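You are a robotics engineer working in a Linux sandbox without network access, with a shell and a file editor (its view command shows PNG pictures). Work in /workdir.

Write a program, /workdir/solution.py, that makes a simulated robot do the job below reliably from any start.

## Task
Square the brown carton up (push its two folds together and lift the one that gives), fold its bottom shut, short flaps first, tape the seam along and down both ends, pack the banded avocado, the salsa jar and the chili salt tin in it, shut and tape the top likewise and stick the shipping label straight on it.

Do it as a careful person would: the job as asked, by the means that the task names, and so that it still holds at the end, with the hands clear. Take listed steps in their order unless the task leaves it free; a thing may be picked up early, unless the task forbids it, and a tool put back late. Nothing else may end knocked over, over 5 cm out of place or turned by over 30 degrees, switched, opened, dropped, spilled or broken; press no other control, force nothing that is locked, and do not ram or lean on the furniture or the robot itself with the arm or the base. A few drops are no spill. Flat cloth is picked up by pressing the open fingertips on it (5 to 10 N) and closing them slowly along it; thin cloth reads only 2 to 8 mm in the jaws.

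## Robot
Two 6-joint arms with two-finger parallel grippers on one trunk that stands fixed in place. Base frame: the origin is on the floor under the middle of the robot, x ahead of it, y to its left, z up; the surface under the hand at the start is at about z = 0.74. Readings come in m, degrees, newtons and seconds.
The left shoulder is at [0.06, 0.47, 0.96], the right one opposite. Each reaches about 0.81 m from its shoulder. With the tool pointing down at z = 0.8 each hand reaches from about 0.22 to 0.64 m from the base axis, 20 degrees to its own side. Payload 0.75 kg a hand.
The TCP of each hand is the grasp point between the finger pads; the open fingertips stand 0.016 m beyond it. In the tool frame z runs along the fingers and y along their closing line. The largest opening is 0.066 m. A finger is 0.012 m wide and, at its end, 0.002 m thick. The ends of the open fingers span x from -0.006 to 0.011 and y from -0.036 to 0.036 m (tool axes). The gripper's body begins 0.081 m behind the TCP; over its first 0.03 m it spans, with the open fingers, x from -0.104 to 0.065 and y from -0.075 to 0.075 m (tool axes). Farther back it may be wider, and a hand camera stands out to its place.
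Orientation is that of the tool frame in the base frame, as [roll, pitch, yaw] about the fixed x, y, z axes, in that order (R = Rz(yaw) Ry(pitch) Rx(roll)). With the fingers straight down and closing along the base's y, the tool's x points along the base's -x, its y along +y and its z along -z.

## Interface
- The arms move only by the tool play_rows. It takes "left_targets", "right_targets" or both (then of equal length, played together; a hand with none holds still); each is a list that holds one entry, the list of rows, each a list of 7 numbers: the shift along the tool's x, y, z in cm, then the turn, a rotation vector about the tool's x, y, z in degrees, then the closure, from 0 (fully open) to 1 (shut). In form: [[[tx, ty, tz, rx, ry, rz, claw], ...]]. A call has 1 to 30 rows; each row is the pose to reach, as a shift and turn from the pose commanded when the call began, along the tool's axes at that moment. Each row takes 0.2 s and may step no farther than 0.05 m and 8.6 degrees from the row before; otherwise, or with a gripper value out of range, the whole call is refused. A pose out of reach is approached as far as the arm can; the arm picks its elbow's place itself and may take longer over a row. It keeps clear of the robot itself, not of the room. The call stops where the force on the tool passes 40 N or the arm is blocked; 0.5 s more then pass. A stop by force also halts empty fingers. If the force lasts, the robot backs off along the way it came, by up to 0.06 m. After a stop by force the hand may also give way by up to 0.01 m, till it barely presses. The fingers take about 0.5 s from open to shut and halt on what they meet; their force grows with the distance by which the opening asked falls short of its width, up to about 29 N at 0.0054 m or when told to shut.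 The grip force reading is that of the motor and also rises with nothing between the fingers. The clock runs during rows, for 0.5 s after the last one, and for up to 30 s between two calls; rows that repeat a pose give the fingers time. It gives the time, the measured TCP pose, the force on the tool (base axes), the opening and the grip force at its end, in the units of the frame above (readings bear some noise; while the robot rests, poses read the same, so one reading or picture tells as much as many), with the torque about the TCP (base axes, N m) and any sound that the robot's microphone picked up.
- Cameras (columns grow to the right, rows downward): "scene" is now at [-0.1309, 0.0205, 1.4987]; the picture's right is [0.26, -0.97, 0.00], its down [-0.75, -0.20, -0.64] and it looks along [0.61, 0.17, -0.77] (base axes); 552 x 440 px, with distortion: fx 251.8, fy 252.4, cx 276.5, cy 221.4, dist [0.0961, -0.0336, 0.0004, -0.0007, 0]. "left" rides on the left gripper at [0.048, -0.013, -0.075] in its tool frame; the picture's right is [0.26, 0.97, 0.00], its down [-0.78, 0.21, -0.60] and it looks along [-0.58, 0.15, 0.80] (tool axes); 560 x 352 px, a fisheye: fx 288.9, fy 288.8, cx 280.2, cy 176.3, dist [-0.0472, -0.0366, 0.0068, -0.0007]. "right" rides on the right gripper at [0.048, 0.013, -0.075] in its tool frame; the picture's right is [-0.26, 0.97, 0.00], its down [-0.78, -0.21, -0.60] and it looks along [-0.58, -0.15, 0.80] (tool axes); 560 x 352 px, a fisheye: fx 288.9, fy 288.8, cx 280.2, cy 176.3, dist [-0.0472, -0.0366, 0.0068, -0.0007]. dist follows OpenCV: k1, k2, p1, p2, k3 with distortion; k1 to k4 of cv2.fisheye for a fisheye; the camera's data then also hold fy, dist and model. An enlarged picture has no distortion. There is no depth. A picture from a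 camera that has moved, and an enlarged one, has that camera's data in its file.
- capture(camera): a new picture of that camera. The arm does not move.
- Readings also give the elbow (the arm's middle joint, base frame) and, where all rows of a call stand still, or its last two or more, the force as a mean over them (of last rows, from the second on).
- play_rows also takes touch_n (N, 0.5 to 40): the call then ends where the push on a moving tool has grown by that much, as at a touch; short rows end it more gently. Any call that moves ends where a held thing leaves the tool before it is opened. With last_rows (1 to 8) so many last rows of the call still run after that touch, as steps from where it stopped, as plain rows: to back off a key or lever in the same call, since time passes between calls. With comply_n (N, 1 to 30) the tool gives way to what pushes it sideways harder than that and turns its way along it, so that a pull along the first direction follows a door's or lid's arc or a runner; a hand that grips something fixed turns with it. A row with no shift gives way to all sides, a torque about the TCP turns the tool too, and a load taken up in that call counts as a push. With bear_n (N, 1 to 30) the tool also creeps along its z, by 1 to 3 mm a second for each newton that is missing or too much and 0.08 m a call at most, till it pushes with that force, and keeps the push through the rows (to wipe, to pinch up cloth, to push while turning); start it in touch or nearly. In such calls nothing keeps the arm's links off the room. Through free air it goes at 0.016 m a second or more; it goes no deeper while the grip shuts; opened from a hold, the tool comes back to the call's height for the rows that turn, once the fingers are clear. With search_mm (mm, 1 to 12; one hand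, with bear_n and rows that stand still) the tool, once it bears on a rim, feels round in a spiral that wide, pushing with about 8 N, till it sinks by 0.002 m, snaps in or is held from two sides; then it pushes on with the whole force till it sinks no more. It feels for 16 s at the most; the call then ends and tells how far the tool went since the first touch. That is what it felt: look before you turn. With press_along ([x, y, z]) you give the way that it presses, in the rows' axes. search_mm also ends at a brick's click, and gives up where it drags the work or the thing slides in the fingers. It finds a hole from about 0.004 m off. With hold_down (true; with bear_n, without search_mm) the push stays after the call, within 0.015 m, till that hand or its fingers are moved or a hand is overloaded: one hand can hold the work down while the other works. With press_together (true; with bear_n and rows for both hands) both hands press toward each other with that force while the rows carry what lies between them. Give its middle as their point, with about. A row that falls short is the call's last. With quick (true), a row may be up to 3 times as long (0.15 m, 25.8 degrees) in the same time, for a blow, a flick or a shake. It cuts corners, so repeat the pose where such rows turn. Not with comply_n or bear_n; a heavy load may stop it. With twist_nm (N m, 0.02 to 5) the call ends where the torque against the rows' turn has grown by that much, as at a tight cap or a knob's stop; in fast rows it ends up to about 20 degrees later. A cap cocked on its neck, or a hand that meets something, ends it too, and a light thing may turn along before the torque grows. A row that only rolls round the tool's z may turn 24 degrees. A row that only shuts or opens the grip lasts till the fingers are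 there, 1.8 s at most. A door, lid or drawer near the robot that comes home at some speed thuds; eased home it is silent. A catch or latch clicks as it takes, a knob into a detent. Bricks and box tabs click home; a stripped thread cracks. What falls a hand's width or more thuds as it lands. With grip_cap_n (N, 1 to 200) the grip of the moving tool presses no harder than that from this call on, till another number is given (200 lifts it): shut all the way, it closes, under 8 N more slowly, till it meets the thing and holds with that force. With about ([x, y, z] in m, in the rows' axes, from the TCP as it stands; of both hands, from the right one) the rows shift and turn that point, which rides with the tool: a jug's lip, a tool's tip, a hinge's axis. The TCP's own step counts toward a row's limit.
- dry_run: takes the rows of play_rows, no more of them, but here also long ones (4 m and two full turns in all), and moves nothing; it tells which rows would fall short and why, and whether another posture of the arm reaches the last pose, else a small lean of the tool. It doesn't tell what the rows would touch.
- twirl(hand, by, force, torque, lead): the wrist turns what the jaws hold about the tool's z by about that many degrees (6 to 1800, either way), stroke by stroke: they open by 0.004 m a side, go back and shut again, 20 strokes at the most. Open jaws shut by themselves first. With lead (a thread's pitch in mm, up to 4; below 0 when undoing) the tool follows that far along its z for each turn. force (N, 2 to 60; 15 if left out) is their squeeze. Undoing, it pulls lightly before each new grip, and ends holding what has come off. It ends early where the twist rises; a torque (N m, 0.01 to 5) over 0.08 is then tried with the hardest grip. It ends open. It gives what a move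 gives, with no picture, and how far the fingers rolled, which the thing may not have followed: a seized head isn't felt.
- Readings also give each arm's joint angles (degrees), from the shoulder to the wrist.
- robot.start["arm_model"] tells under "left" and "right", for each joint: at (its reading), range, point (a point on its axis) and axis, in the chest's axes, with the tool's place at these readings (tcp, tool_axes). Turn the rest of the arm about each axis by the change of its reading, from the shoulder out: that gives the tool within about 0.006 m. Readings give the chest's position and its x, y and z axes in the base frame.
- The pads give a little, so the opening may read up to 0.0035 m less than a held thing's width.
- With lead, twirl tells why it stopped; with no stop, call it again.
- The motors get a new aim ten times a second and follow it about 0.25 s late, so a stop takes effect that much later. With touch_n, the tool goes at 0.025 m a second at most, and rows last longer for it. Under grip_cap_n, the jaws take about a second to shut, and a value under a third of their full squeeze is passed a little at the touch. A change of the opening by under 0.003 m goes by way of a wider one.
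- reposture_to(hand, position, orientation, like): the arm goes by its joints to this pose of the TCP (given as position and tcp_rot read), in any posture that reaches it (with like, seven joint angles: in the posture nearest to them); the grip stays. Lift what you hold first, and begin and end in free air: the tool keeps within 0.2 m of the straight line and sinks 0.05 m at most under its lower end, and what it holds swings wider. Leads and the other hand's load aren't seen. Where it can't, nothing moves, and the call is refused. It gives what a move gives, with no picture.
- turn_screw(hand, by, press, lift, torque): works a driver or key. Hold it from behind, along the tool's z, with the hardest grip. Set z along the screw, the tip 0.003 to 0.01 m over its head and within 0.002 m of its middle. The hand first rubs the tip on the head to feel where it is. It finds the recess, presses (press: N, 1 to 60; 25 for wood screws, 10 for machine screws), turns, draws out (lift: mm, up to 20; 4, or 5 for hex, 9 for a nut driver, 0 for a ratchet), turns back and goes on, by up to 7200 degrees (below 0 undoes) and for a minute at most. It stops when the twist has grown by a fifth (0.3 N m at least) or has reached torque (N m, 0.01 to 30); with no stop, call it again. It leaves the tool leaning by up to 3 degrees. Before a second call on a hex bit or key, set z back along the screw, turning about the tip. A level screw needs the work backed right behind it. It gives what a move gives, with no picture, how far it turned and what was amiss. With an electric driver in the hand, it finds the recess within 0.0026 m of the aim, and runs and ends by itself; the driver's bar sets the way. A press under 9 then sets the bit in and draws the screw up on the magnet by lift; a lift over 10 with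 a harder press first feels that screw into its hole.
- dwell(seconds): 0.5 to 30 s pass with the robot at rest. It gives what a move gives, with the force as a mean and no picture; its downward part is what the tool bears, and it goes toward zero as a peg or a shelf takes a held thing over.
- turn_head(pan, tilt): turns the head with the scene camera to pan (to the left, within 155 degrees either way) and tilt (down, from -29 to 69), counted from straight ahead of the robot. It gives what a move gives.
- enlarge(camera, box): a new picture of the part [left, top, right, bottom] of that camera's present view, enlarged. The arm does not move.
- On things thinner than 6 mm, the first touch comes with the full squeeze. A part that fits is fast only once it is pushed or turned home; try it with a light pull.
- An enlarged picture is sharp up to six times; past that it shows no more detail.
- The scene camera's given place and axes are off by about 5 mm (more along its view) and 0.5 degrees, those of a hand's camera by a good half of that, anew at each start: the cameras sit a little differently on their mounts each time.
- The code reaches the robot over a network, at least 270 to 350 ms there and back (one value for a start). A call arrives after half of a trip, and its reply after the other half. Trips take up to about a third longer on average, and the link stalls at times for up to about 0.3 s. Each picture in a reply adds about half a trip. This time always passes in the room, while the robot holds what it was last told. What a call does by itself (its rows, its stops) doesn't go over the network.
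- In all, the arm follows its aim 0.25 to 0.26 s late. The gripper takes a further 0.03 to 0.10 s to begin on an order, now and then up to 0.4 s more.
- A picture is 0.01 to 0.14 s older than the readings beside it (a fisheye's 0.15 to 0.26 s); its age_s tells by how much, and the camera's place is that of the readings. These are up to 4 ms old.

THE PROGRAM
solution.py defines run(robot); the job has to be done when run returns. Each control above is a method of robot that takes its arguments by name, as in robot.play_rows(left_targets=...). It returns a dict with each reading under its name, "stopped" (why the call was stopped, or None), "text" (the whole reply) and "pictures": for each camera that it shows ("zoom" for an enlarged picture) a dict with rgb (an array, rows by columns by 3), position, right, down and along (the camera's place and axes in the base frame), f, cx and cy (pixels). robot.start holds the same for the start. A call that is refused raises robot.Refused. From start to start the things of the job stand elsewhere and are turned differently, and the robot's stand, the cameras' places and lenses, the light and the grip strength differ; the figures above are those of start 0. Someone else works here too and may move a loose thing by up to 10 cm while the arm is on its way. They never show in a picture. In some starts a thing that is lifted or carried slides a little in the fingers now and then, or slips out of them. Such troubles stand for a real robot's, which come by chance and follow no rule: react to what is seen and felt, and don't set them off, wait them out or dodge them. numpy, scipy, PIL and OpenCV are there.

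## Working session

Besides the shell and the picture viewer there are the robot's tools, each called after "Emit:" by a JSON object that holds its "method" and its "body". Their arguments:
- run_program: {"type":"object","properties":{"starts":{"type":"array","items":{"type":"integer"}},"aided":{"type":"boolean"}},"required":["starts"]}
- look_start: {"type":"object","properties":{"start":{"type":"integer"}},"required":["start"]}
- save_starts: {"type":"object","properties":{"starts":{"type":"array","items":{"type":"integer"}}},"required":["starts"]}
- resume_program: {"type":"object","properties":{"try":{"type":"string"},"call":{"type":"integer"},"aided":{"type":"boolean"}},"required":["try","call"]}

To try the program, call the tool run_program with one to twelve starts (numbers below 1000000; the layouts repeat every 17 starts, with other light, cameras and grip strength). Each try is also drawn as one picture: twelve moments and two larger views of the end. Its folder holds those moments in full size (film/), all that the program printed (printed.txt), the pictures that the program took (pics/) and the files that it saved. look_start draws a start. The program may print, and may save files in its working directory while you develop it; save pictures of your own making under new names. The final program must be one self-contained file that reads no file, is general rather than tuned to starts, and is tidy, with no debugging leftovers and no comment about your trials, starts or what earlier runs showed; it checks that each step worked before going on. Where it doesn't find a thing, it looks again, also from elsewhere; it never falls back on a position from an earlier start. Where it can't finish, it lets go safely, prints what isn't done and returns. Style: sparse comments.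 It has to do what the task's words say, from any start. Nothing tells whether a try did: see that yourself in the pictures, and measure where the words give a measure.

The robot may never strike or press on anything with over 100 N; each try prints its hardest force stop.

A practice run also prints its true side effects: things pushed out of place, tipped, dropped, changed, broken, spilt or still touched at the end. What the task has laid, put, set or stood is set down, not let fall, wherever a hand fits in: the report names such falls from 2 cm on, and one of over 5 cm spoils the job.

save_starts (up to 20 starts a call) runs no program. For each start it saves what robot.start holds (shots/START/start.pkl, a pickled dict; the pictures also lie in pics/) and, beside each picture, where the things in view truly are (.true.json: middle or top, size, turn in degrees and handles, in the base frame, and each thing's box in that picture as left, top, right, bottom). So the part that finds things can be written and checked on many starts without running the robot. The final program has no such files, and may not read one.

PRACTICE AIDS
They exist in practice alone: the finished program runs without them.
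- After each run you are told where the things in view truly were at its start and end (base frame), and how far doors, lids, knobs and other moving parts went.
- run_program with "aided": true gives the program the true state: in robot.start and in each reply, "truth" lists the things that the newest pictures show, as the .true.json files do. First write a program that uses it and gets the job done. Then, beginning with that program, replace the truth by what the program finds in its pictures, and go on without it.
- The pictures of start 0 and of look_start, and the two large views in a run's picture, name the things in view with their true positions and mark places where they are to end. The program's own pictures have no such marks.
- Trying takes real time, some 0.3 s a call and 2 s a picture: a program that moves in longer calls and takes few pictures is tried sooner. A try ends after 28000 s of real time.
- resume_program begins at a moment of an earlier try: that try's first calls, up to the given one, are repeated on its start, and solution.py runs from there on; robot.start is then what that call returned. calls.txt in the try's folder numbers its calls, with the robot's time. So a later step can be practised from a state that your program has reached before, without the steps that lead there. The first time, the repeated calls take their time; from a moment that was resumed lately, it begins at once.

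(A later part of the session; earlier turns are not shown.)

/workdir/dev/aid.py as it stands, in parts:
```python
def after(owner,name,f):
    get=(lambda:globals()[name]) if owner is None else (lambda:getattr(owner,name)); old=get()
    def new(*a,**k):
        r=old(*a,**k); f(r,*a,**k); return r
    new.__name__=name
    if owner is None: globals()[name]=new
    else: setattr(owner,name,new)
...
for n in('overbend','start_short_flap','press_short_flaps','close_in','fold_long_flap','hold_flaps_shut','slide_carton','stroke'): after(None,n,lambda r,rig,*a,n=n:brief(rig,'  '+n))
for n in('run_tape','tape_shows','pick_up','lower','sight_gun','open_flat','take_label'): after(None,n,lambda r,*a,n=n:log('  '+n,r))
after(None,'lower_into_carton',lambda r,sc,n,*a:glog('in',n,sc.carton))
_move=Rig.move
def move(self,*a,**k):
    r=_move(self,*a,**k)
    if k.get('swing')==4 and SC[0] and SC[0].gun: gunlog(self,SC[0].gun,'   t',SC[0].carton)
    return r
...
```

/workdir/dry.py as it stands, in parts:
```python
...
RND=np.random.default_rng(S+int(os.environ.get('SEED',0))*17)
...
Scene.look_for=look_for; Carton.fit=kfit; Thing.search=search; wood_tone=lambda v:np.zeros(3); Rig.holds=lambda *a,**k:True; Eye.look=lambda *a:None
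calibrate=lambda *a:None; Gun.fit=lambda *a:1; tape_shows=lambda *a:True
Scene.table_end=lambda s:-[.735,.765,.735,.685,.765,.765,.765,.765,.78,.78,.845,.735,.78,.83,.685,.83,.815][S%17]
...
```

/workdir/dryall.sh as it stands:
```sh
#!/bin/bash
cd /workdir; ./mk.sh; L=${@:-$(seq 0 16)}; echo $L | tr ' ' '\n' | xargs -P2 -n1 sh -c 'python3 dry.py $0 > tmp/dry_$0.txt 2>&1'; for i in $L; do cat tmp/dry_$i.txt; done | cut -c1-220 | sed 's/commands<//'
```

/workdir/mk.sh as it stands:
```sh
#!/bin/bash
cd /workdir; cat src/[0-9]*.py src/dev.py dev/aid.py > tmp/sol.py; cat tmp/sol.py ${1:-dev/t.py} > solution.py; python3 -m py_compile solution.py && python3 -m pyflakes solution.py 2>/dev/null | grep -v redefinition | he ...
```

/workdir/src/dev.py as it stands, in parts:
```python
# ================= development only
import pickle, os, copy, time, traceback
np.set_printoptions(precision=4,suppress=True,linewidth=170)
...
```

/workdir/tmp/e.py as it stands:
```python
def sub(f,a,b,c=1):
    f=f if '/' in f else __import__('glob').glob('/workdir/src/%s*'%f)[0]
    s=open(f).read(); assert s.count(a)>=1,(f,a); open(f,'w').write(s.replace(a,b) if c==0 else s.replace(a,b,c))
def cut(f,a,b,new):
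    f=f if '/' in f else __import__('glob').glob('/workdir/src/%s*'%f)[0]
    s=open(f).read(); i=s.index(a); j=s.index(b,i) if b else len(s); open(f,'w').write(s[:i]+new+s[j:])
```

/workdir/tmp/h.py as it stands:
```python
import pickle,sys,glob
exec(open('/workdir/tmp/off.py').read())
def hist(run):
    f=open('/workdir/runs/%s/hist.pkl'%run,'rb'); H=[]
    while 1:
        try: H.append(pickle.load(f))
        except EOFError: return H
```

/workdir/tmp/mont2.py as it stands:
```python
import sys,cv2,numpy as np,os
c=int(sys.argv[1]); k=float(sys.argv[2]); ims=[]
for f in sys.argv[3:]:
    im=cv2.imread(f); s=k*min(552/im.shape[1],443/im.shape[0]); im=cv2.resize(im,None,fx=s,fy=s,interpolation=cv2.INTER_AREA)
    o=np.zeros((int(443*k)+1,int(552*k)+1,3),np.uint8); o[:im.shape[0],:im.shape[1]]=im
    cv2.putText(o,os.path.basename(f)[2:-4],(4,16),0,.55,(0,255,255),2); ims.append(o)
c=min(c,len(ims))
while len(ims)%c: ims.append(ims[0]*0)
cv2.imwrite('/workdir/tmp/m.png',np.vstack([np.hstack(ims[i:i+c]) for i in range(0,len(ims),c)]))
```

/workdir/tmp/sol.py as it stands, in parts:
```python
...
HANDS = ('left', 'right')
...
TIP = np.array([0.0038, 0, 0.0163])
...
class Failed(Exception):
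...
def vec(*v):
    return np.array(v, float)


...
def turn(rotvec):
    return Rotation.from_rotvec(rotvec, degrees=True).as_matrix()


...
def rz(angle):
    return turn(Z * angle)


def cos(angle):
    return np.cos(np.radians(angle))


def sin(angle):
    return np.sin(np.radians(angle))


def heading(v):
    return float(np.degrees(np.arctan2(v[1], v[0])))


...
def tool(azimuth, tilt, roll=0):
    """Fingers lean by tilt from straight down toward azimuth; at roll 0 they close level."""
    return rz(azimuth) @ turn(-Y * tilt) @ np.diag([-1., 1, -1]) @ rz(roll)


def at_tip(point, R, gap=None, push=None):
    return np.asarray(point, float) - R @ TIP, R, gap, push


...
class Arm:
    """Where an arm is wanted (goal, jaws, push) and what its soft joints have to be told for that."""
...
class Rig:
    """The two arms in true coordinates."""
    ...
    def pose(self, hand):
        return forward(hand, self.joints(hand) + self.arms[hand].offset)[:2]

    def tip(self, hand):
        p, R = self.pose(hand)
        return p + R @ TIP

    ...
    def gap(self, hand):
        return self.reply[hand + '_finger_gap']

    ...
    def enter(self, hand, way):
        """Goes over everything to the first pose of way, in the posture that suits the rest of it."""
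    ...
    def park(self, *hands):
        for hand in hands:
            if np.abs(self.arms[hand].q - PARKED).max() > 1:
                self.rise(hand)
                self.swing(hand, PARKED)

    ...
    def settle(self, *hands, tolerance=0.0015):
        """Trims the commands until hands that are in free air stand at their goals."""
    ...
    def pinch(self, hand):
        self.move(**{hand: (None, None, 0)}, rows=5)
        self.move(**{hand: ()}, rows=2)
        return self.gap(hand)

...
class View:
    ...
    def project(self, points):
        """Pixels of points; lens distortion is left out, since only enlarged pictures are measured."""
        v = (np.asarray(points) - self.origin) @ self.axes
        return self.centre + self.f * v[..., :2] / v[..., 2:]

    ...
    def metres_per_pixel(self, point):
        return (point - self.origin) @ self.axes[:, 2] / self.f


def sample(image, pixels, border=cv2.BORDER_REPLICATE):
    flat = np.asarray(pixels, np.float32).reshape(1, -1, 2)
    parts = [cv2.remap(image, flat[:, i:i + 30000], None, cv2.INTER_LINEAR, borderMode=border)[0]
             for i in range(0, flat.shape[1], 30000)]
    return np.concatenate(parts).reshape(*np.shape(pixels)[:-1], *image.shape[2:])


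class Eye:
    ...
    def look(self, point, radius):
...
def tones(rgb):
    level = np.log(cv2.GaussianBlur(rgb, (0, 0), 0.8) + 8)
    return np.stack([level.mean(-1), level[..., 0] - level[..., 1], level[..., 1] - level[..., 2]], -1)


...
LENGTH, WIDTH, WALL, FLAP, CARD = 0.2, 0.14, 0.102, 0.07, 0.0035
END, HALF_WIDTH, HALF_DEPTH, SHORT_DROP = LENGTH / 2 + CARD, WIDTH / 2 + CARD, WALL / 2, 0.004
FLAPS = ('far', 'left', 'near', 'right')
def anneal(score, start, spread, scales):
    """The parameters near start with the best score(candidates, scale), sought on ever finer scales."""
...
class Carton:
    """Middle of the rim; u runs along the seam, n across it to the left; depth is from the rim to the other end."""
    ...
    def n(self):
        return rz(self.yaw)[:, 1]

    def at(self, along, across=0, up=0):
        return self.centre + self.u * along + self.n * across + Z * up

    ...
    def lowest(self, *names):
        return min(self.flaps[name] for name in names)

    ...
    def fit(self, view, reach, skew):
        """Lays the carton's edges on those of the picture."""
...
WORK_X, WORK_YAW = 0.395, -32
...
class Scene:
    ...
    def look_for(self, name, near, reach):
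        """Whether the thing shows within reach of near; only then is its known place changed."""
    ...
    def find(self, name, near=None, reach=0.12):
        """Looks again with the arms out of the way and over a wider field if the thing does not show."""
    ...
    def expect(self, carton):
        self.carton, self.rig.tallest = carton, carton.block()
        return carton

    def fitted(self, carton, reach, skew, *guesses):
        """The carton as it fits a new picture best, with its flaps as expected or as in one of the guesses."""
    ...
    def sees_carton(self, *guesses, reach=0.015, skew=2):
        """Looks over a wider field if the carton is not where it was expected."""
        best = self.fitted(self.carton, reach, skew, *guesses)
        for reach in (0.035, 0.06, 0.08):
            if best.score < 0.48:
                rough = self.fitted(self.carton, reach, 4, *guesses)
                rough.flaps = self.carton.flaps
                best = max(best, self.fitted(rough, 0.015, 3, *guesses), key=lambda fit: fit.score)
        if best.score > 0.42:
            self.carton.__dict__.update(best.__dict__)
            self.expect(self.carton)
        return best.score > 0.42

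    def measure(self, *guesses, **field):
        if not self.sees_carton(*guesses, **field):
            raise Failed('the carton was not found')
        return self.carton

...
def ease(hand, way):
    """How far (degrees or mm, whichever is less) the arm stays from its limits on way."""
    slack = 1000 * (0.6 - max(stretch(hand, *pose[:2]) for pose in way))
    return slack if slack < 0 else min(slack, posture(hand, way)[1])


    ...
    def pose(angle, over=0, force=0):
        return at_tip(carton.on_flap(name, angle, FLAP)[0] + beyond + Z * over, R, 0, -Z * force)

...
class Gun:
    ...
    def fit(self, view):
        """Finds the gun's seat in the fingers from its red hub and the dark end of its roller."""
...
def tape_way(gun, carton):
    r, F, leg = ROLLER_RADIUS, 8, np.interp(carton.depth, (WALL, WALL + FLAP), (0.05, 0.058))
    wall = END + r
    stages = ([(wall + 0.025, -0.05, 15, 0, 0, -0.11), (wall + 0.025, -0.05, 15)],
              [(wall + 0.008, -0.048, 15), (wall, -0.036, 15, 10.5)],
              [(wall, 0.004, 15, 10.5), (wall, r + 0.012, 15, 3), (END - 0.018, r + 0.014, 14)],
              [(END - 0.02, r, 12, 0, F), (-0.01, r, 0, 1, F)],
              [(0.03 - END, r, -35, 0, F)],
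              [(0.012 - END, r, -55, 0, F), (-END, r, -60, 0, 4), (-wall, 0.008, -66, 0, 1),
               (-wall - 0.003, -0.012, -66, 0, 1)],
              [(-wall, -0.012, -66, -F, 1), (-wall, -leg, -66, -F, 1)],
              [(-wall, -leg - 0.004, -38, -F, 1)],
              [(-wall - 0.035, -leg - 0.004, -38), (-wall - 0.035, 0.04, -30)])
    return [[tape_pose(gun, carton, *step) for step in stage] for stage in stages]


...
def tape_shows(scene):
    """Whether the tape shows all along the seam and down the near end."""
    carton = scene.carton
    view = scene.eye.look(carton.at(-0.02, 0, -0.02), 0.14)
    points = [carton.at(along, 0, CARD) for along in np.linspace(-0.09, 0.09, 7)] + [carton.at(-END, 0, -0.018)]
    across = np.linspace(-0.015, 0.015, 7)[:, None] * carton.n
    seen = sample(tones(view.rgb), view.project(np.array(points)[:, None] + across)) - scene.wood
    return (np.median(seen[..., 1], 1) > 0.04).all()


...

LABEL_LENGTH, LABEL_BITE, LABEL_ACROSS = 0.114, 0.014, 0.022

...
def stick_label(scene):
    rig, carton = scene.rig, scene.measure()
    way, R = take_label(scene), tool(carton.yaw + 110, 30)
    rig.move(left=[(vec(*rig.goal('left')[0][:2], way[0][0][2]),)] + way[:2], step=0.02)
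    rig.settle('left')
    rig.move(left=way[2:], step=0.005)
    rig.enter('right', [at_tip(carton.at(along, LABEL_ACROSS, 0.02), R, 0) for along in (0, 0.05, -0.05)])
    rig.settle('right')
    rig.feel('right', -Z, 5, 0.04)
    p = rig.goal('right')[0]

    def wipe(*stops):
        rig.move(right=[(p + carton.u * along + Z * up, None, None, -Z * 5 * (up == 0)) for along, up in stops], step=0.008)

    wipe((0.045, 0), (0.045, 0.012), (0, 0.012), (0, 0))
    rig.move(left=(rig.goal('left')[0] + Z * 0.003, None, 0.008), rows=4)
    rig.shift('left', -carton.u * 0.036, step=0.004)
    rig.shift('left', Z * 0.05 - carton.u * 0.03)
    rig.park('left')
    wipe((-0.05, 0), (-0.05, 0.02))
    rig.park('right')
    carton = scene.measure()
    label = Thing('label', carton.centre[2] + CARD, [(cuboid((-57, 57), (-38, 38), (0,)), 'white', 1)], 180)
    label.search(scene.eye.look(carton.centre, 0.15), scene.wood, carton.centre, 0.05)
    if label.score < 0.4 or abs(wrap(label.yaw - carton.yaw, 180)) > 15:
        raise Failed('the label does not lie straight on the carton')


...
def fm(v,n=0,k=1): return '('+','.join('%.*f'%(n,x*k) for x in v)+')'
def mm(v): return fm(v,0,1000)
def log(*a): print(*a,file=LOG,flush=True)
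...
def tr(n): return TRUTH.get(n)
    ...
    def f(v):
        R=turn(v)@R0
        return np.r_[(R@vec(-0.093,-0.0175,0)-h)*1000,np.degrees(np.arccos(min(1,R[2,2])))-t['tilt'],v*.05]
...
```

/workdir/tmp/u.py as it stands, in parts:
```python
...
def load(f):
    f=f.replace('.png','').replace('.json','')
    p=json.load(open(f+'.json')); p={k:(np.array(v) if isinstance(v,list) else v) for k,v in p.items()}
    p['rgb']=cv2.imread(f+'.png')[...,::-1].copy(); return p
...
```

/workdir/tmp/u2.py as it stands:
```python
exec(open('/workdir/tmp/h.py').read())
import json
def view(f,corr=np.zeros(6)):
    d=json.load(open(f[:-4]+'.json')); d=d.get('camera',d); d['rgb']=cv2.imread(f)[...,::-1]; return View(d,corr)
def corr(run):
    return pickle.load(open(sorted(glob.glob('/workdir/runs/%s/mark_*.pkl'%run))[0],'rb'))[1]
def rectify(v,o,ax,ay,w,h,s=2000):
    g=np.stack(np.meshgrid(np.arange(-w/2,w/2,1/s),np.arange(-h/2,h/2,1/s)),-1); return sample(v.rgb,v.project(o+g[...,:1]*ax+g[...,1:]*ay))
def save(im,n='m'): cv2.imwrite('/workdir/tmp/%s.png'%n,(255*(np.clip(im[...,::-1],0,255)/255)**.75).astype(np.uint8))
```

```bash
cd /workdir && python3 tmp/mont2.py 3 0.8 runs/071_start0/s_0.png runs/071_start0/s_10.png runs/071_start0/s_11.png runs/071_start0/s_12.png runs/070_start0/s_43.png runs/079_start8/s_8.png; grep -a "pinch" runs/079_start[24]/log.txt | tail -20 | cut -c1-110
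```

```text
runs/079_start2/log.txt:  pinch 22.0 r(438,-447,755)e(2,-0,-1)F(-0,-2,6) C(379,-45,742) y-72 t0 w=2
runs/079_start2/log.txt:  pinch 21.6 r(397,-634,756)e(1,-1,1)F(-2,1,1) C(340,-209,861) y-32 t90
runs/079_start2/log.txt:  pinch 2.4 r(415,-258,767)e(4,-5,-1)F(6,-1,-1) C(340,-210,861) y-32 t90 kb=90 w=89 rb
runs/079_start2/log.txt:  pinch 21.6 r(409,-635,755)e(2,-1,0)F(-2,1,5) C(425,-95,792) y-35 t90 w=89 kb=90
runs/079_start2/log.txt:  pinch 1.6 l(523,155,821)e(3,-1,6)F(-11,8,11) C(425,-96,792) y-35 t90 ft=90 fb=90 lt=
runs/079_start4/log.txt:  pinch 21.7 r(396,-581,755)e(2,-1,-0)F(-2,1,5) C(355,-219,861) y-31 t90 ft=2 fb=50
runs/079_start4/log.txt:  pinch 2.4 r(424,-268,765)e(3,-6,-3)F(1,-1,-2) C(354,-221,862) y-32 t90 kb=90 w=89 rb
runs/079_start4/log.txt:  pinch 2.4 r(362,-267,876)e(-0,-1,-2)F(2,2,6) C(438,-141,792) y-31 t90 w=89 rt=8 kb=9
runs/079_start4/log.txt:  pinch 21.7 r(403,-577,756)e(2,1,0)F(-3,3,4) C(418,-108,792) y-32 t90 w=89 kb=90 kt=4
runs/079_start4/log.txt:  pinch 5.9 l(503,27,813)e(0,-0,-2)F(-1,1,4) C(418,-109,792) y-32 t90 ft=90 fb=90 lt=9
```

View /workdir/tmp/m.png

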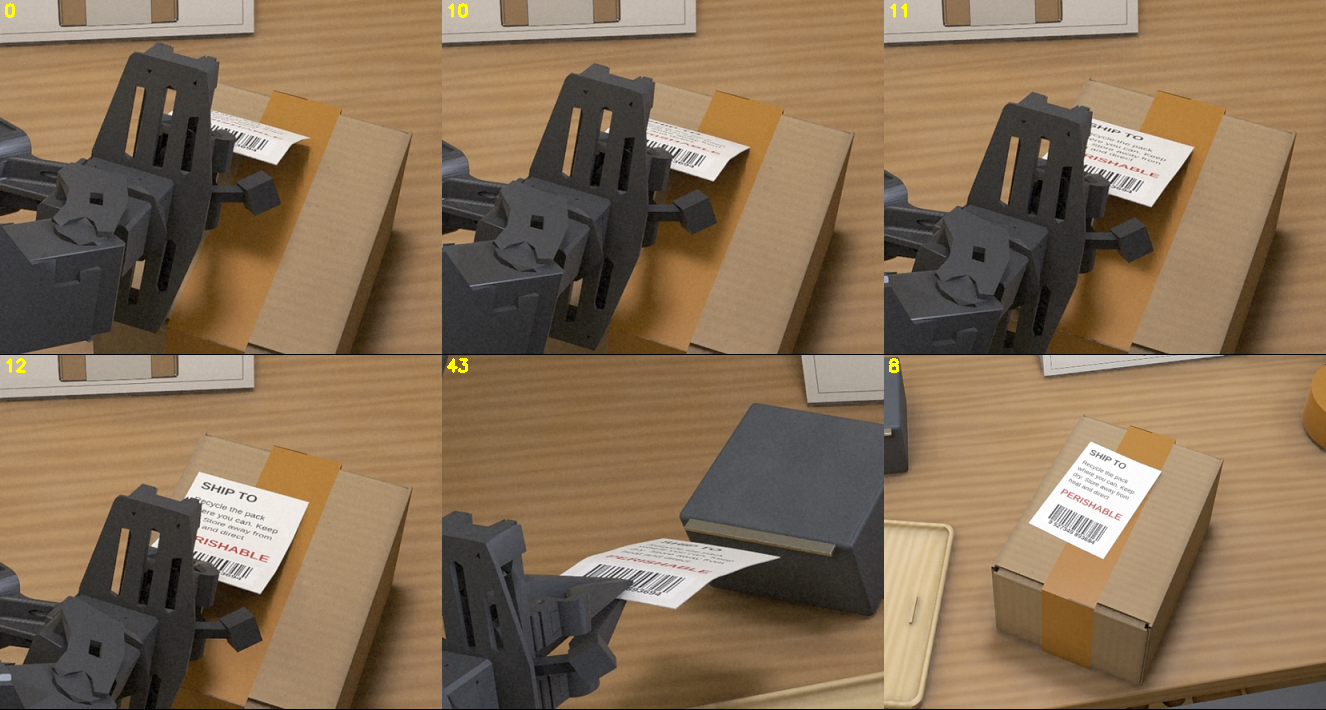

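```bash
cd /workdir && for s in 2 4 7 8; do grep -a "(90,90,90,90)" runs/079_start$s/log.txt | awk '{print $2,$6}' | tr '\n' ' ' | cut -c1-700; echo; done; cat tmp/data.py; ls runs/079_start7/pics | tail -30 | tr '\n' ' '
```

```text
(382,-150,912) 0.49 (385,-157,843) 0.46 (385,-157,843) 0.44 (385,-157,843) 0.46 (385,-157,843) 0.42 (385,-157,843) 0.45 (386,-157,843) 0.42 (385,-157,843) 0.45 (387,-158,843) 0.47 (385,-157,843) 0.45 (387,-158,843) 0.47 (385,-157,843) 0.44 (387,-158,843) 0.45 (386,-157,843) 0.42 (387,-158,843) 0.46 (380,-150,843) 0.46 (378,-150,843) 0.44 (380,-150,843) 0.45 (378,-150,843) 0.42 (378,-150,843) 0.46 (378,-150,843) 0.42 (378,-150,843) 0.46 

(390,-161,912) 0.54 (377,-173,843) 0.48 (377,-173,843) 0.44 (377,-173,843) 0.47 (377,-173,843) 0.42 (377,-173,843) 0.47 (376,-173,843) 0.41 (377,-173,843) 0.47 (377,-173,843) 0.48 (376,-173,843) 0.45 (376,-173,843) 0.47 (376,-173,843) 0.43 (377,-173,843) 0.48 (356,-157,843) 0.47 (357,-157,843) 0.46 (357,-157,843) 0.48 (357,-157,843) 0.43 (356,-157,843) 0.47 (356,-157,843) 0.42 (356,-157,843) 0.48 

(384,-155,912) 0.49 (379,-172,843) 0.48 (379,-172,843) 0.46 (379,-172,843) 0.48 (379,-171,843) 0.44 (379,-172,843) 0.48 (380,-172,843) 0.44 (379,-172,843) 0.48 (380,-174,843) 0.48 (380,-174,843) 0.48 (380,-174,843) 0.48 (380,-174,843) 0.48 (380,-174,843) 0.49 (380,-174,843) 0.49 (381,-175,843) 0.48 (381,-175,843) 0.48 (381,-175,843) 0.47 (381,-175,843) 0.47 (381,-175,843) 0.47 (381,-175,843) 0.47 (381,-175,843) 0.46 (381,-175,843) 0.46 (381,-175,843) 0.48 (381,-175,843) 0.48 

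(379,-162,912) 0.47 (380,-162,912) 0.47 (379,-162,912) 0.48 (379,-162,912) 0.45 (379,-162,912) 0.48 (383,-173,843) 0.46 (381,-172,843) 0.45 (381,-172,843) 0.45 (380,-173,843) 0.42 (381,-172,843) 0.45 (380,-173,843) 0.42 (380,-172,843) 0.46 (379,-172,843) 0.45 (381,-172,843) 0.44 (381,-172,843) 0.45 (380,-173,843) 0.44 (380,-173,843) 0.45 (380,-173,843) 0.42 (381,-172,843) 0.45 (368,-161,843) 0.46 (368,-161,843) 0.43 (368,-161,843) 0.44 (368,-162,843) 0.42 (368,-161,843) 0.45 (367,-162,843) 0.42 (368,-161,843) 0.44 

exec(open('/workdir/tmp/u2.py').read())
def truth(s):
    T={}
    for f in glob.glob('/workdir/shots/%d/pics/*.true.json'%(s%17)): T.update({t['name']:t for t in json.load(open(f))['things']})
    for d in ('030_start%d'%(s%17),'063_start%d'%(s%17+17)):
        for f in glob.glob('/workdir/runs/%s/mark_*.pkl'%d): T={**pickle.load(open(f,'rb'))[5],**T} if len(pickle.load(open(f,'rb')))>5 else T
    G={9:(.421,-.494,4),10:(.421,-.6,24),11:(.395,-.406,26),12:(.446,-.469,0),13:(.519,-.506,7),14:(.443,-.361,18),15:(.421,-.516,25),16:(.426,-.591,14),5:(.497,-.593,16),6:(.447,-.459,16),7:(.427,-.574,16)}
    if s%17 in G: g=G[s%17]; T['red tape gun']=dict(centre=[g[0],g[1],.769],yaw=g[2])
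    if 'brown carton' not in T and 'brown carton inside' in T:
        t=T['brown carton inside']; T['brown carton']=dict(centre=vec(*t['top'][:2],.742)+rz(t['yaw'])[:,1]*.045,yaw=t['yaw'])
    return T
def pics(s,c=True):
    d='063_start%d'%s; F=sorted(glob.glob('/workdir/runs/%s/pics/*zoom.png'%d))[17:]; k=corr(d) if c else np.zeros(6)
    return dict(zip(('L','M','R','tray','label','gun','flat'),[view(f,k) for f in F]))
617_zoom.json 617_zoom.png 618_zoom.json 618_zoom.png 619_zoom.json 619_zoom.png 620_zoom.json 620_zoom.png 624_zoom.json 624_zoom.png 625_zoom.json 625_zoom.png 637_zoom.json 637_zoom.png 672_zoom.json 672_zoom.png 673_zoom.json 673_zoom.png 674_zoom.json 674_zoom.png 675_zoom.json 675_zoom.png 676_zoom.json 676_zoom.png 677_zoom.json 677_zoom.png 678_zoom.json 678_zoom.png 680_scene.json 680_scene.png 
```

```bash
cd /workdir && cat tmp/u2.py | head -30; cat > tmp/ts.py <<'E'
exec(open('/workdir/tmp/data.py').read())
import sys
def chk(d,mark,n=None):
    st,c,whole,_,N,T=pickle.load(open('/workdir/runs/%s/mark_%s.pkl'%(d,mark),'rb')); wood,_,C,_=pickle.load(open('/workdir/runs/%s/scene_%s.pkl'%(d,mark),'rb'))
    k=Carton(0,0,0); k.__dict__.update(C)
    if n: k.centre=vec(.381,-.175,.843); k.yaw=float(n[1]); n=n[0]
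    v=view('/workdir/runs/%s/pics/%03d_zoom.png'%(d,n or N-1),c)
    points=[k.at(a,0,CARD) for a in (.1,.096,.09,.06,0,-.06,-.09,-.096,-.1)]+[k.at(-END,0,-z) for z in (.003,.007,.012,.018,.024,.03,.036)]
    across=np.linspace(-.015,.015,7)[:,None]*k.n
    seen=sample(tones(v.rgb),v.project(np.array(points)[:,None]+across))-wood
    print(d,mark,fm(np.median(seen[...,1],1),0,100))
for d in sorted(glob.glob('/workdir/runs/%s_start*'%sys.argv[1])):
    d=d.split('/')[-1]
    for m in('tape_bottom','tape_top'):
        if os.path.exists('/workdir/runs/%s/mark_%s.pkl'%(d,m)): chk(d,m)
if sys.argv[1]=='079': chk('079_start7','fold_top',(677,-33))
E
python3 tmp/ts.py 079; grep -a "(90,90,90,90)" runs/079_start7/log.txt | tail -2
```

```text
exec(open('/workdir/tmp/h.py').read())
import json
def view(f,corr=np.zeros(6)):
    d=json.load(open(f[:-4]+'.json')); d=d.get('camera',d); d['rgb']=cv2.imread(f)[...,::-1]; return View(d,corr)
def corr(run):
    return pickle.load(open(sorted(glob.glob('/workdir/runs/%s/mark_*.pkl'%run))[0],'rb'))[1]
def rectify(v,o,ax,ay,w,h,s=2000):
    g=np.stack(np.meshgrid(np.arange(-w/2,w/2,1/s),np.arange(-h/2,h/2,1/s)),-1); return sample(v.rgb,v.project(o+g[...,:1]*ax+g[...,1:]*ay))
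def save(im,n='m'): cv2.imwrite('/workdir/tmp/%s.png'%n,(255*(np.clip(im[...,::-1],0,255)/255)**.75).astype(np.uint8))
  carton (381,-175,843) y-33.0 s-0.9 (90,90,90,90) 0.48  |  kt=90 w=90 rt=90 lt=90 ft=90 kb=90
  carton (381,-175,843) y-33.0 s-0.9 (90,90,90,90) 0.48  |  kt=90 w=90 rt=90 lt=90 ft=90 kb=90Traceback (most recent call last):
  File "/workdir/tmp/ts.py", line 15, in <module>
    if os.path.exists('/workdir/runs/%s/mark_%s.pkl'%(d,m)): chk(d,m)
                                                             ~~~^^^^^
  File "/workdir/tmp/ts.py", line 7, in chk
    v=view('/workdir/runs/%s/pics/%03d_zoom.png'%(d,n or N-1),c)
  File "<string>", line 4, in view
FileNotFoundError: [Errno 2] No such file or directory: '/workdir/runs/079_start2/pics/263_zoom.json'
```

```bash
cd /workdir && grep -a MARK runs/079_start2/log.txt | cut -d' ' -f2,4 | tr '\n' ' '; ls runs/079_start2/pics | grep json | tr '\n' ' ' | sed 's/_zoom.json//g'; echo; grep -n "enlarge" runs/079_start2/calls.txt | cut -d: -f1 | tr '\n' ' '; tail -2 runs/079_start2/calls.txt
```

```text
cal 56 square_up 129 turn_bottom_up 141 fold_bottom 210 tape_bottom 264 turn_over 295 pack_goods 415 fold_top 478 tape_top 538 stick_label 594 000_left.json 000_right.json 000_scene.json 005_scene.json 007 010 012 014 017 019 022 024 028 030 033 035 038 040 042 045 050 051 052 053 054 055 056 058 059 060 061 062 063 064 066 067 068 069 070 072 077 078 100 101 107 108 156 157 170 171 180 192 209 224 236 249 250 251 252 255 256 270 307 308 309 329 341 342 343 344 347 348 363 364 367 368 376 381 382 385 386 403 404 407 408 419 424 425 428 429 447 448 451 452 460 468 469 485 498 513 533 534 535 536 540 541 553 588 589 590 591 592 594 595 596 597 598 599 600 601 602 603 604 605 606 618 646 647 648 649 650 651 652 653 654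 
6 8 10 12 14 16 18 20 23 25 27 29 31 33 35 37 41 42 43 44 45 46 47 48 49 50 51 52 53 54 55 56 57 58 59 60 64 65 81 82 87 88 128 129 140 141 149 159 174 187 198 209 210 211 212 215 216 229 262 263 264 283 294 295 296 297 300 301 315 316 319 320 327 332 333 336 337 353 354 357 358 368 373 374 377 378 395 396 399 400 408 415 416 431 444 458 477 478 479 480 484 485 496 530 531 532 533 534 535 536 537 538 539 540 541 542 543 544 545 546 547 559 586 587 588 589 590 591 592 593 594 593 1368.6 s enlarge
594 1369.2 s enlarge
```

```bash
cd /workdir && cat >> tmp/data.py <<'E'
def zoom(d,call,c=np.zeros(6)):
    "the enlarged picture of that call of a try"
    E=[int(l.split()[0]) for l in open('/workdir/runs/%s/calls.txt'%d) if l.strip().endswith('enlarge')]
    F=sorted(glob.glob('/workdir/runs/%s/pics/*zoom.png'%d),key=lambda f:int(f.split('/')[-1].split('_')[0])); E=E[-len(F):]
    return view(F[E.index(call)],c)
E
sed -i "s#v=view('/workdir/runs/%s/pics/%03d_zoom.png'%(d,n or N-1),c)#v=zoom(d,n or N-1,c)#" tmp/ts.py; tail -4 runs/079_start7/calls.txt; sed -i "s/(677,-33)/(int(open('\/workdir\/runs\/079_start7\/calls.txt').read().split('\\\\n')[-5].split()[0]),-33)/" tmp/ts.py; python3 tmp/ts.py 079
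```

```text
619 1459.4 s enlarge
620 1459.8 s enlarge
621 1462.4 s turn_head
622 1462.7 s capture
079_start2 tape_bottom (9,11,11,11,11,10,8,8,8,6,14,15,14,14,14,14)
079_start2 tape_top (10,12,11,11,11,9,8,7,7,12,13,13,14,13,14,14)
079_start4 tape_bottom (7,12,12,12,12,10,9,9,9,21,21,21,20,21,20,20)
079_start4 tape_top (11,12,12,12,11,10,8,8,8,16,16,16,17,17,16,17)
079_start7 tape_bottom (10,12,11,11,11,10,8,8,8,19,19,19,19,19,19,19)
079_start8 tape_bottom (10,10,11,10,10,9,8,7,7,18,18,18,18,18,18,18)
079_start8 tape_top (11,11,10,11,10,8,7,6,6,19,18,18,18,18,18,19)
079_start7 fold_top (10,12,12,11,11,9,-7,-10,-9,-9,-5,-5,-4,16,17,17)
```

```bash
cd /workdir && cat > tmp/ed.py <<'E'
exec(open('tmp/e.py').read())
cut('65',"              [(0.012 - END, r, -55","              [(-wall, -leg - 0.004, -38, -F, 1)]","""              [(0.012 - END, r, -55, 0, F), (-END - 0.006, r, -60, 0, F), (-wall - 0.002, 0.008, -66, 0, 2),
               (-wall - 0.003, -0.004, -66, 0, 1)],
              [(-wall, -0.004, -66, -F, 1), (-wall, -leg, -66, -F, 1)],
""")
sub('65',"np.linspace(-0.09, 0.09, 7)] + [carton.at(-END, 0, -0.018)]","np.linspace(-0.096, 0.096, 13)] \\\n        + [carton.at(-END, 0, -down) for down in (0.009, 0.016, 0.023)]")
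sub('65',"> 0.04).all()","> 0.01).all()")
cut('50',"        best = self.fitted(self.carton, reach, skew, *guesses)","    def measure","""        best = self.fitted(self.carton, reach, skew, *guesses)
        poor = 0.385 if best.lowest(*FLAPS) > 85 else 0.42
        for reach in (0.035, 0.06, 0.08):
            if best.score < poor + 0.05:
                rough = self.fitted(self.carton, reach, 4, *guesses)
                rough.flaps = self.carton.flaps
                best = max(best, self.fitted(rough, 0.015, 3, *guesses), key=lambda fit: fit.score)
        if best.score > poor:
            self.carton.__dict__.update(best.__dict__)
            self.expect(self.carton)
        return best.score > poor

""")
cut('80',"LABEL_LENGTH, LABEL_BITE","    rig.enter('right', [at_tip(carton.at(along, LABEL_ACROSS",'''LABEL_LENGTH, LABEL_WIDTH, LABEL_BITE, LABEL_ACROSS = 0.114, 0.076, 0.014, 0.022


def label_way(label, carton, roll, swerve, slip=np.zeros(3)):
    """To the end of the label in the feeder and to the camera; then its free end touches down and the fingers swing round it."""
    grasp, show, laying = (tool(yaw, tilt, roll) @ turn(Y * swerve) for yaw, tilt in ((label.yaw, 65), (-70, 70), (carton.yaw, 63)))
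    along, end = rz(label.yaw)[:, 0], carton.at(LABEL_LENGTH / 2, LABEL_ACROSS, CARD) - laying @ slip
    bite = label.place - along * (LABEL_LENGTH / 2 - LABEL_BITE)
    arc = ((39, 0.092, 0.03), (39, 0.092, 0.012), (36, 0.092, 0), (25, 0.093, 0), (13, 0.094, 0), (3, 0.094, 0))
    return [at_tip(bite - along * 0.04 + Z * 0.01, grasp, 0.024), at_tip(bite, grasp), at_tip(vec(WORK_X, 0, 0.94), show)] \\
        + [at_tip(end + (Z * sin(a) - carton.u * cos(a)) * r + Z * over, laying) for a, r, over in arc]


def label_seat(view, p, R, swerve):
    """The hand's swerve from the label's length and the label's slip in the fingers, from the edges of the held end."""
    level, size = tones(view.rgb)[..., 0], view.metres_per_pixel(p)
    edges = [(X * side * x - Z * LABEL_BITE, -Z) for side in (-1, 1) for x in np.linspace(0.016, 0.036, 8)] \\
        + [(X * side * LABEL_WIDTH / 2 + Z * z, X * side) for side in (-1, 1) for z in np.linspace(-0.012, 0.014, 8)]
    points, normals = np.array(edges).transpose(1, 0, 2)

    def score(tried, scale):
        image = cv2.GaussianBlur(level, (0, 0), 0.5 * scale / size)
        turns = Rotation.from_rotvec(tried[:, :1] * Y, degrees=True).as_matrix()
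        inner, outer = (sample(image, view.project(p + ((points + normals * s) @ turns + tried[:, None, 1:] + TIP) @ R.T))
                        for s in (-scale, scale))
        return np.tanh((inner - outer) / 0.4).mean(1)

    x, value = anneal(score, vec(swerve, 0, 0, 0), vec(6, 0.004, 0.0004, 0.003), (0.003, 0.002, 0.0015, 0.001, 0.001))
    return value, x[0], x[1:]


def take_label(scene):
    """Pinches the end that stands out of the feeder and draws the label off; gives the way on which to lay it."""
    rig, carton = scene.rig, scene.carton
    for _ in range(4):
        label = scene.find('label')
        roll, swerve = max(((roll, swerve) for swerve in (0, 6, -6, 12, -12, 18, -18) for roll in (-90, 90)),
                           key=lambda hold: min(8, ease('left', label_way(label, carton, *hold))))
        way = label_way(label, carton, roll, swerve)
        rig.enter('left', way)
        rig.settle('left')
        rig.move(left=way[1], step=0.008)
        rig.settle('left')
        p, back = way[1][0] + Z * 0.005, -rz(label.yaw)[:, 0]
        rig.move(left=(p, None, 0.004), rows=4)
        rig.pinch('left')
        rig.move(left=[(p + back * b + Z * up,) for b, up in ((0.02, 0.002), (0.06, 0.012), (0.1, 0.03), (0.1, 0.08))]
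                 + way[2:3], step=0.01)
        value, *seat = label_seat(scene.eye.look(rig.tip('left'), 0.08), *rig.pose('left'), swerve)
        if value > 0.45:
            return label_way(label, carton, roll, *seat)[3:]
        if not scene.look_for('label', label.place, 0.12):
            return way[3:]
        rig.park('left')
    raise Failed('the label could not be taken from the feeder')


def stick_label(scene):
    rig, carton = scene.rig, scene.measure()
    way, R = take_label(scene), tool(carton.yaw + 110, 30)
    rig.move(left=way[:2], step=0.02)
    rig.settle('left')
    rig.move(left=way[2:], step=0.005)
''')
sub('dev/aid.py' if 0 else '/workdir/src/dev.py',"import pickle","import pickle")
E
python3 tmp/ed.py; grep -n "take_label\|def job" src/dev.py dev/aid.py | cut -c1-80; grep -a "lifted\|pinch" runs/070_start0/log.txt | cut -c1-200; cat runs/070_start0/calls.txt | tail -14
```

```text
dev/aid.py:22:for n in('run_tape','tape_shows','pick_up','lower','sight_gun','op
dev/aid.py:31:def job(robot,res=None,upto=None):
   pinch label ('(536,179,822)', 'y-112 t0')
MARK pinch call 648 t 1244.3
MARK lifted call 657 t 1254.8
646 1242.9 s play_rows
647 1244.3 s play_rows
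648 1244.6 s enlarge
649 1246.3 s play_rows
650 1246.8 s enlarge
651 1249.0 s play_rows
652 1249.4 s enlarge
653 1251.7 s play_rows
654 1252.1 s enlarge
655 1254.8 s play_rows
656 1255.3 s enlarge
657 1255.9 s capture
658 1258.5 s turn_head
659 1259.0 s capture
```

```bash
cd /workdir && python3 - <<'E'
exec(open('tmp/e.py').read())
sub('/workdir/dev/aid.py',",'take_label'):","):")
sub('/workdir/dev/aid.py',"_move=Rig.move","""def lseat(r,view,p,R,sw):
    t=tr('shipping label'); a=(R@turn(Y*r[1]).T)[:,2]
    log('  seat %.2f sw%.0f->%.1f'%(r[0],sw,r[1]),mm(r[2]),'yaw %.1f'%heading(a),t and (mm(t['centre']),t['yaw']+90,t['tilt']),'gap',SC[0].rig.gap('left'))
after(None,'label_seat',lseat)
_move=Rig.move""")
sub('/workdir/dry.py',"calibrate=lambda *a:None;","label_seat=lambda v,p,R,s:(1,s+RND.uniform(-5,5),np.zeros(3)); calibrate=lambda *a:None;")
E
./mk.sh; cat > tmp/ls.py <<'E'
exec(open('/workdir/tmp/data.py').read())
d='070_start0'; st,c,*_=pickle.load(open('/workdir/runs/%s/mark_lifted.pkl'%d,'rb'))
r=st['reply']; rig=Rig.__new__(Rig); rig.reply=r; rig.arms={h:Arm(h) for h in HANDS}
for h in HANDS: rig.arms[h].offset=st['arms'][h]['offset']
p,R=rig.pose('left'); v=zoom(d,656,c); SC[0]=type('S',(),dict(rig=rig))
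TRUTH.update(_[-1])
for sw in(0,-8,8):
    val,a,s=label_seat(v,p,R,sw); print(val,a,s,heading((R@turn(Y*a).T)[:,2]),TRUTH['shipping label']['yaw']+90)
im=v.rgb.copy(); P=np.array([(-.038,0,.014),(-.038,0,-.014),(.038,0,-.014),(.038,0,.014)])@turn(Y*a)+s+TIP
cv2.polylines(im,[np.int32(v.project(p+P@R.T))],False,(0,255,0),1); save(im)
E
cat tmp/h.py; python3 tmp/ls.py
```

```text
import pickle,sys,glob
exec(open('/workdir/tmp/off.py').read())
def hist(run):
    f=open('/workdir/runs/%s/hist.pkl'%run,'rb'); H=[]
    while 1:
        try: H.append(pickle.load(f))
        except EOFError: return H
  seat 0.56 sw0->-11.7 (2,-0,1) yaw -35.3 ('(435,223,874)', -22.0, 39) gap 0.0
0.5567009 -11.654055383849682 [ 0.0025 -0.0002  0.0011] -35.29262462452497 -22.0
  seat 0.56 sw-8->-11.7 (2,-0,1) yaw -35.4 ('(435,223,874)', -22.0, 39) gap 0.0
0.5565034 -11.743686612574757 [ 0.0024 -0.0001  0.0012] -35.39043801516568 -22.0
  seat 0.56 sw8->-11.7 (3,-0,1) yaw -35.3 ('(435,223,874)', -22.0, 39) gap 0.0
0.55562663 -11.661793984984557 [ 0.0026 -0.0003  0.0008] -35.30107019680686 -22.0
```

View /workdir/tmp/m.png

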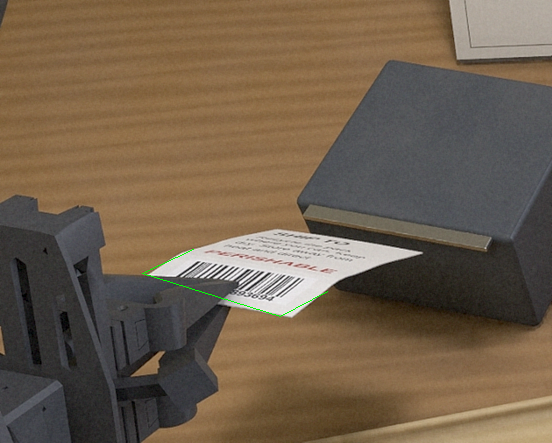

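```bash
cd /workdir && python3 - <<'E'
exec(open('tmp/e.py').read())
sub('80',"""    grasp, show, laying = (tool(yaw, tilt, roll) @ turn(Y * swerve) for yaw, tilt in ((label.yaw, 65), (-70, 70), (carton.yaw, 63)))
""","""    grasp, show, laying = (R @ turn(Y * swerve) for R in (tool(label.yaw, 65, roll), tool(-75, 80, roll + 35),
                                                          tool(carton.yaw, 63, roll)))
""")
sub('80',"    level, size = tones(view.rgb)[..., 0], view.metres_per_pixel(p)\n","    level, size = cv2.morphologyEx(tones(view.rgb)[..., 0], cv2.MORPH_CLOSE, np.ones((13, 13))), view.metres_per_pixel(p)\n")
sub('80',"vec(WORK_X, 0, 0.94)","vec(WORK_X, -0.03, 0.95)")
E
./mk.sh; python3 tmp/ls.py; ./dryall.sh 0 1 3 5 6 9 10 11 12 13 15 16 | grep -v "other 8\|other 12" | grep -a "calls\|stick_label"
```

```text
  seat 0.55 sw0->-11.9 (2,-0,1) yaw -35.6 ('(435,223,874)', -22.0, 39) gap 0.0
0.5453733 -11.894316722816964 [ 0.0023 -0.0001  0.0013] -35.554787804202626 -22.0
  seat 0.55 sw-8->-12.1 (2,-0,1) yaw -35.7 ('(435,223,874)', -22.0, 39) gap 0.0
0.546306 -12.063426345599625 [ 0.0023 -0.0002  0.0014] -35.739253658676766 -22.0
  seat 0.60 sw8->-2.7 (2,0,-2) yaw -25.4 ('(435,223,874)', -22.0, 39) gap 0.0
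0.6004474 -2.662232046320084 [ 0.0023  0.0002 -0.0025] -25.4265134835366 -22.0
0 | calls | 362 | 28s |   plan 8 (440,-110,750) -0.03 |   plan 8 (440,-110,750) -0.03
1 | calls | 364 | 24s |   plan -1 (370,-290,750) -0.03 |   plan 12 (380,-270,750) -0.03 |   plan 12 (380,-270,750) -0.03
3 | calls | 363 | 18s |   plan 10 (390,-70,750) -0.03 |   plan 10 (390,-70,750) -0.03
5 | calls | 362 | 39s |   plan 4 (380,-250,750) -0.03 |   plan 4 (380,-250,750) -0.03 |   plan 4 (380,-250,750) -0.03
6 | calls | 337 | 19s |   plan 10 (370,-179,750) 0
9 | calls | 355 | 26s |   plan -1 (360,-250,750) -0.03 |   plan 13 (391,-263,750) -0.03
10 | calls | 342 | 22s |   plan 10 (350,-270,750) -0.03 |   plan 10 (350,-270,750) -0.03
11 | calls | 364 | 27s |   plan 8 (370,-110,750) -0.03 |   plan 8 (370,-110,750) -0.03
12 | calls | 364 | 32s |   plan -4 (410,-220,750) -0.03 |   plan 10 (380,-270,750) -0.03 |   plan 10 (380,-270,750) -0.03
13 | calls | 392 | 33s |   plan -1 (400,-270,750) -0.03 |   plan 9 (440,-220,750) 0 |   plan 9 (440,-220,750) 0
15 | calls | 362 | 29s |   plan -3 (350,-230,750) -0.03 |   plan 13 (370,-270,750) -0.03 |   plan 13 (370,-270,750) -0.03
16 | calls | 372 | 22s |   plan 7 (350,-270,750) -0.03 |   plan 7 (350,-270,750) -0.03
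```

```bash
cd /workdir; ./mk.sh
```

```text
(no output)
```

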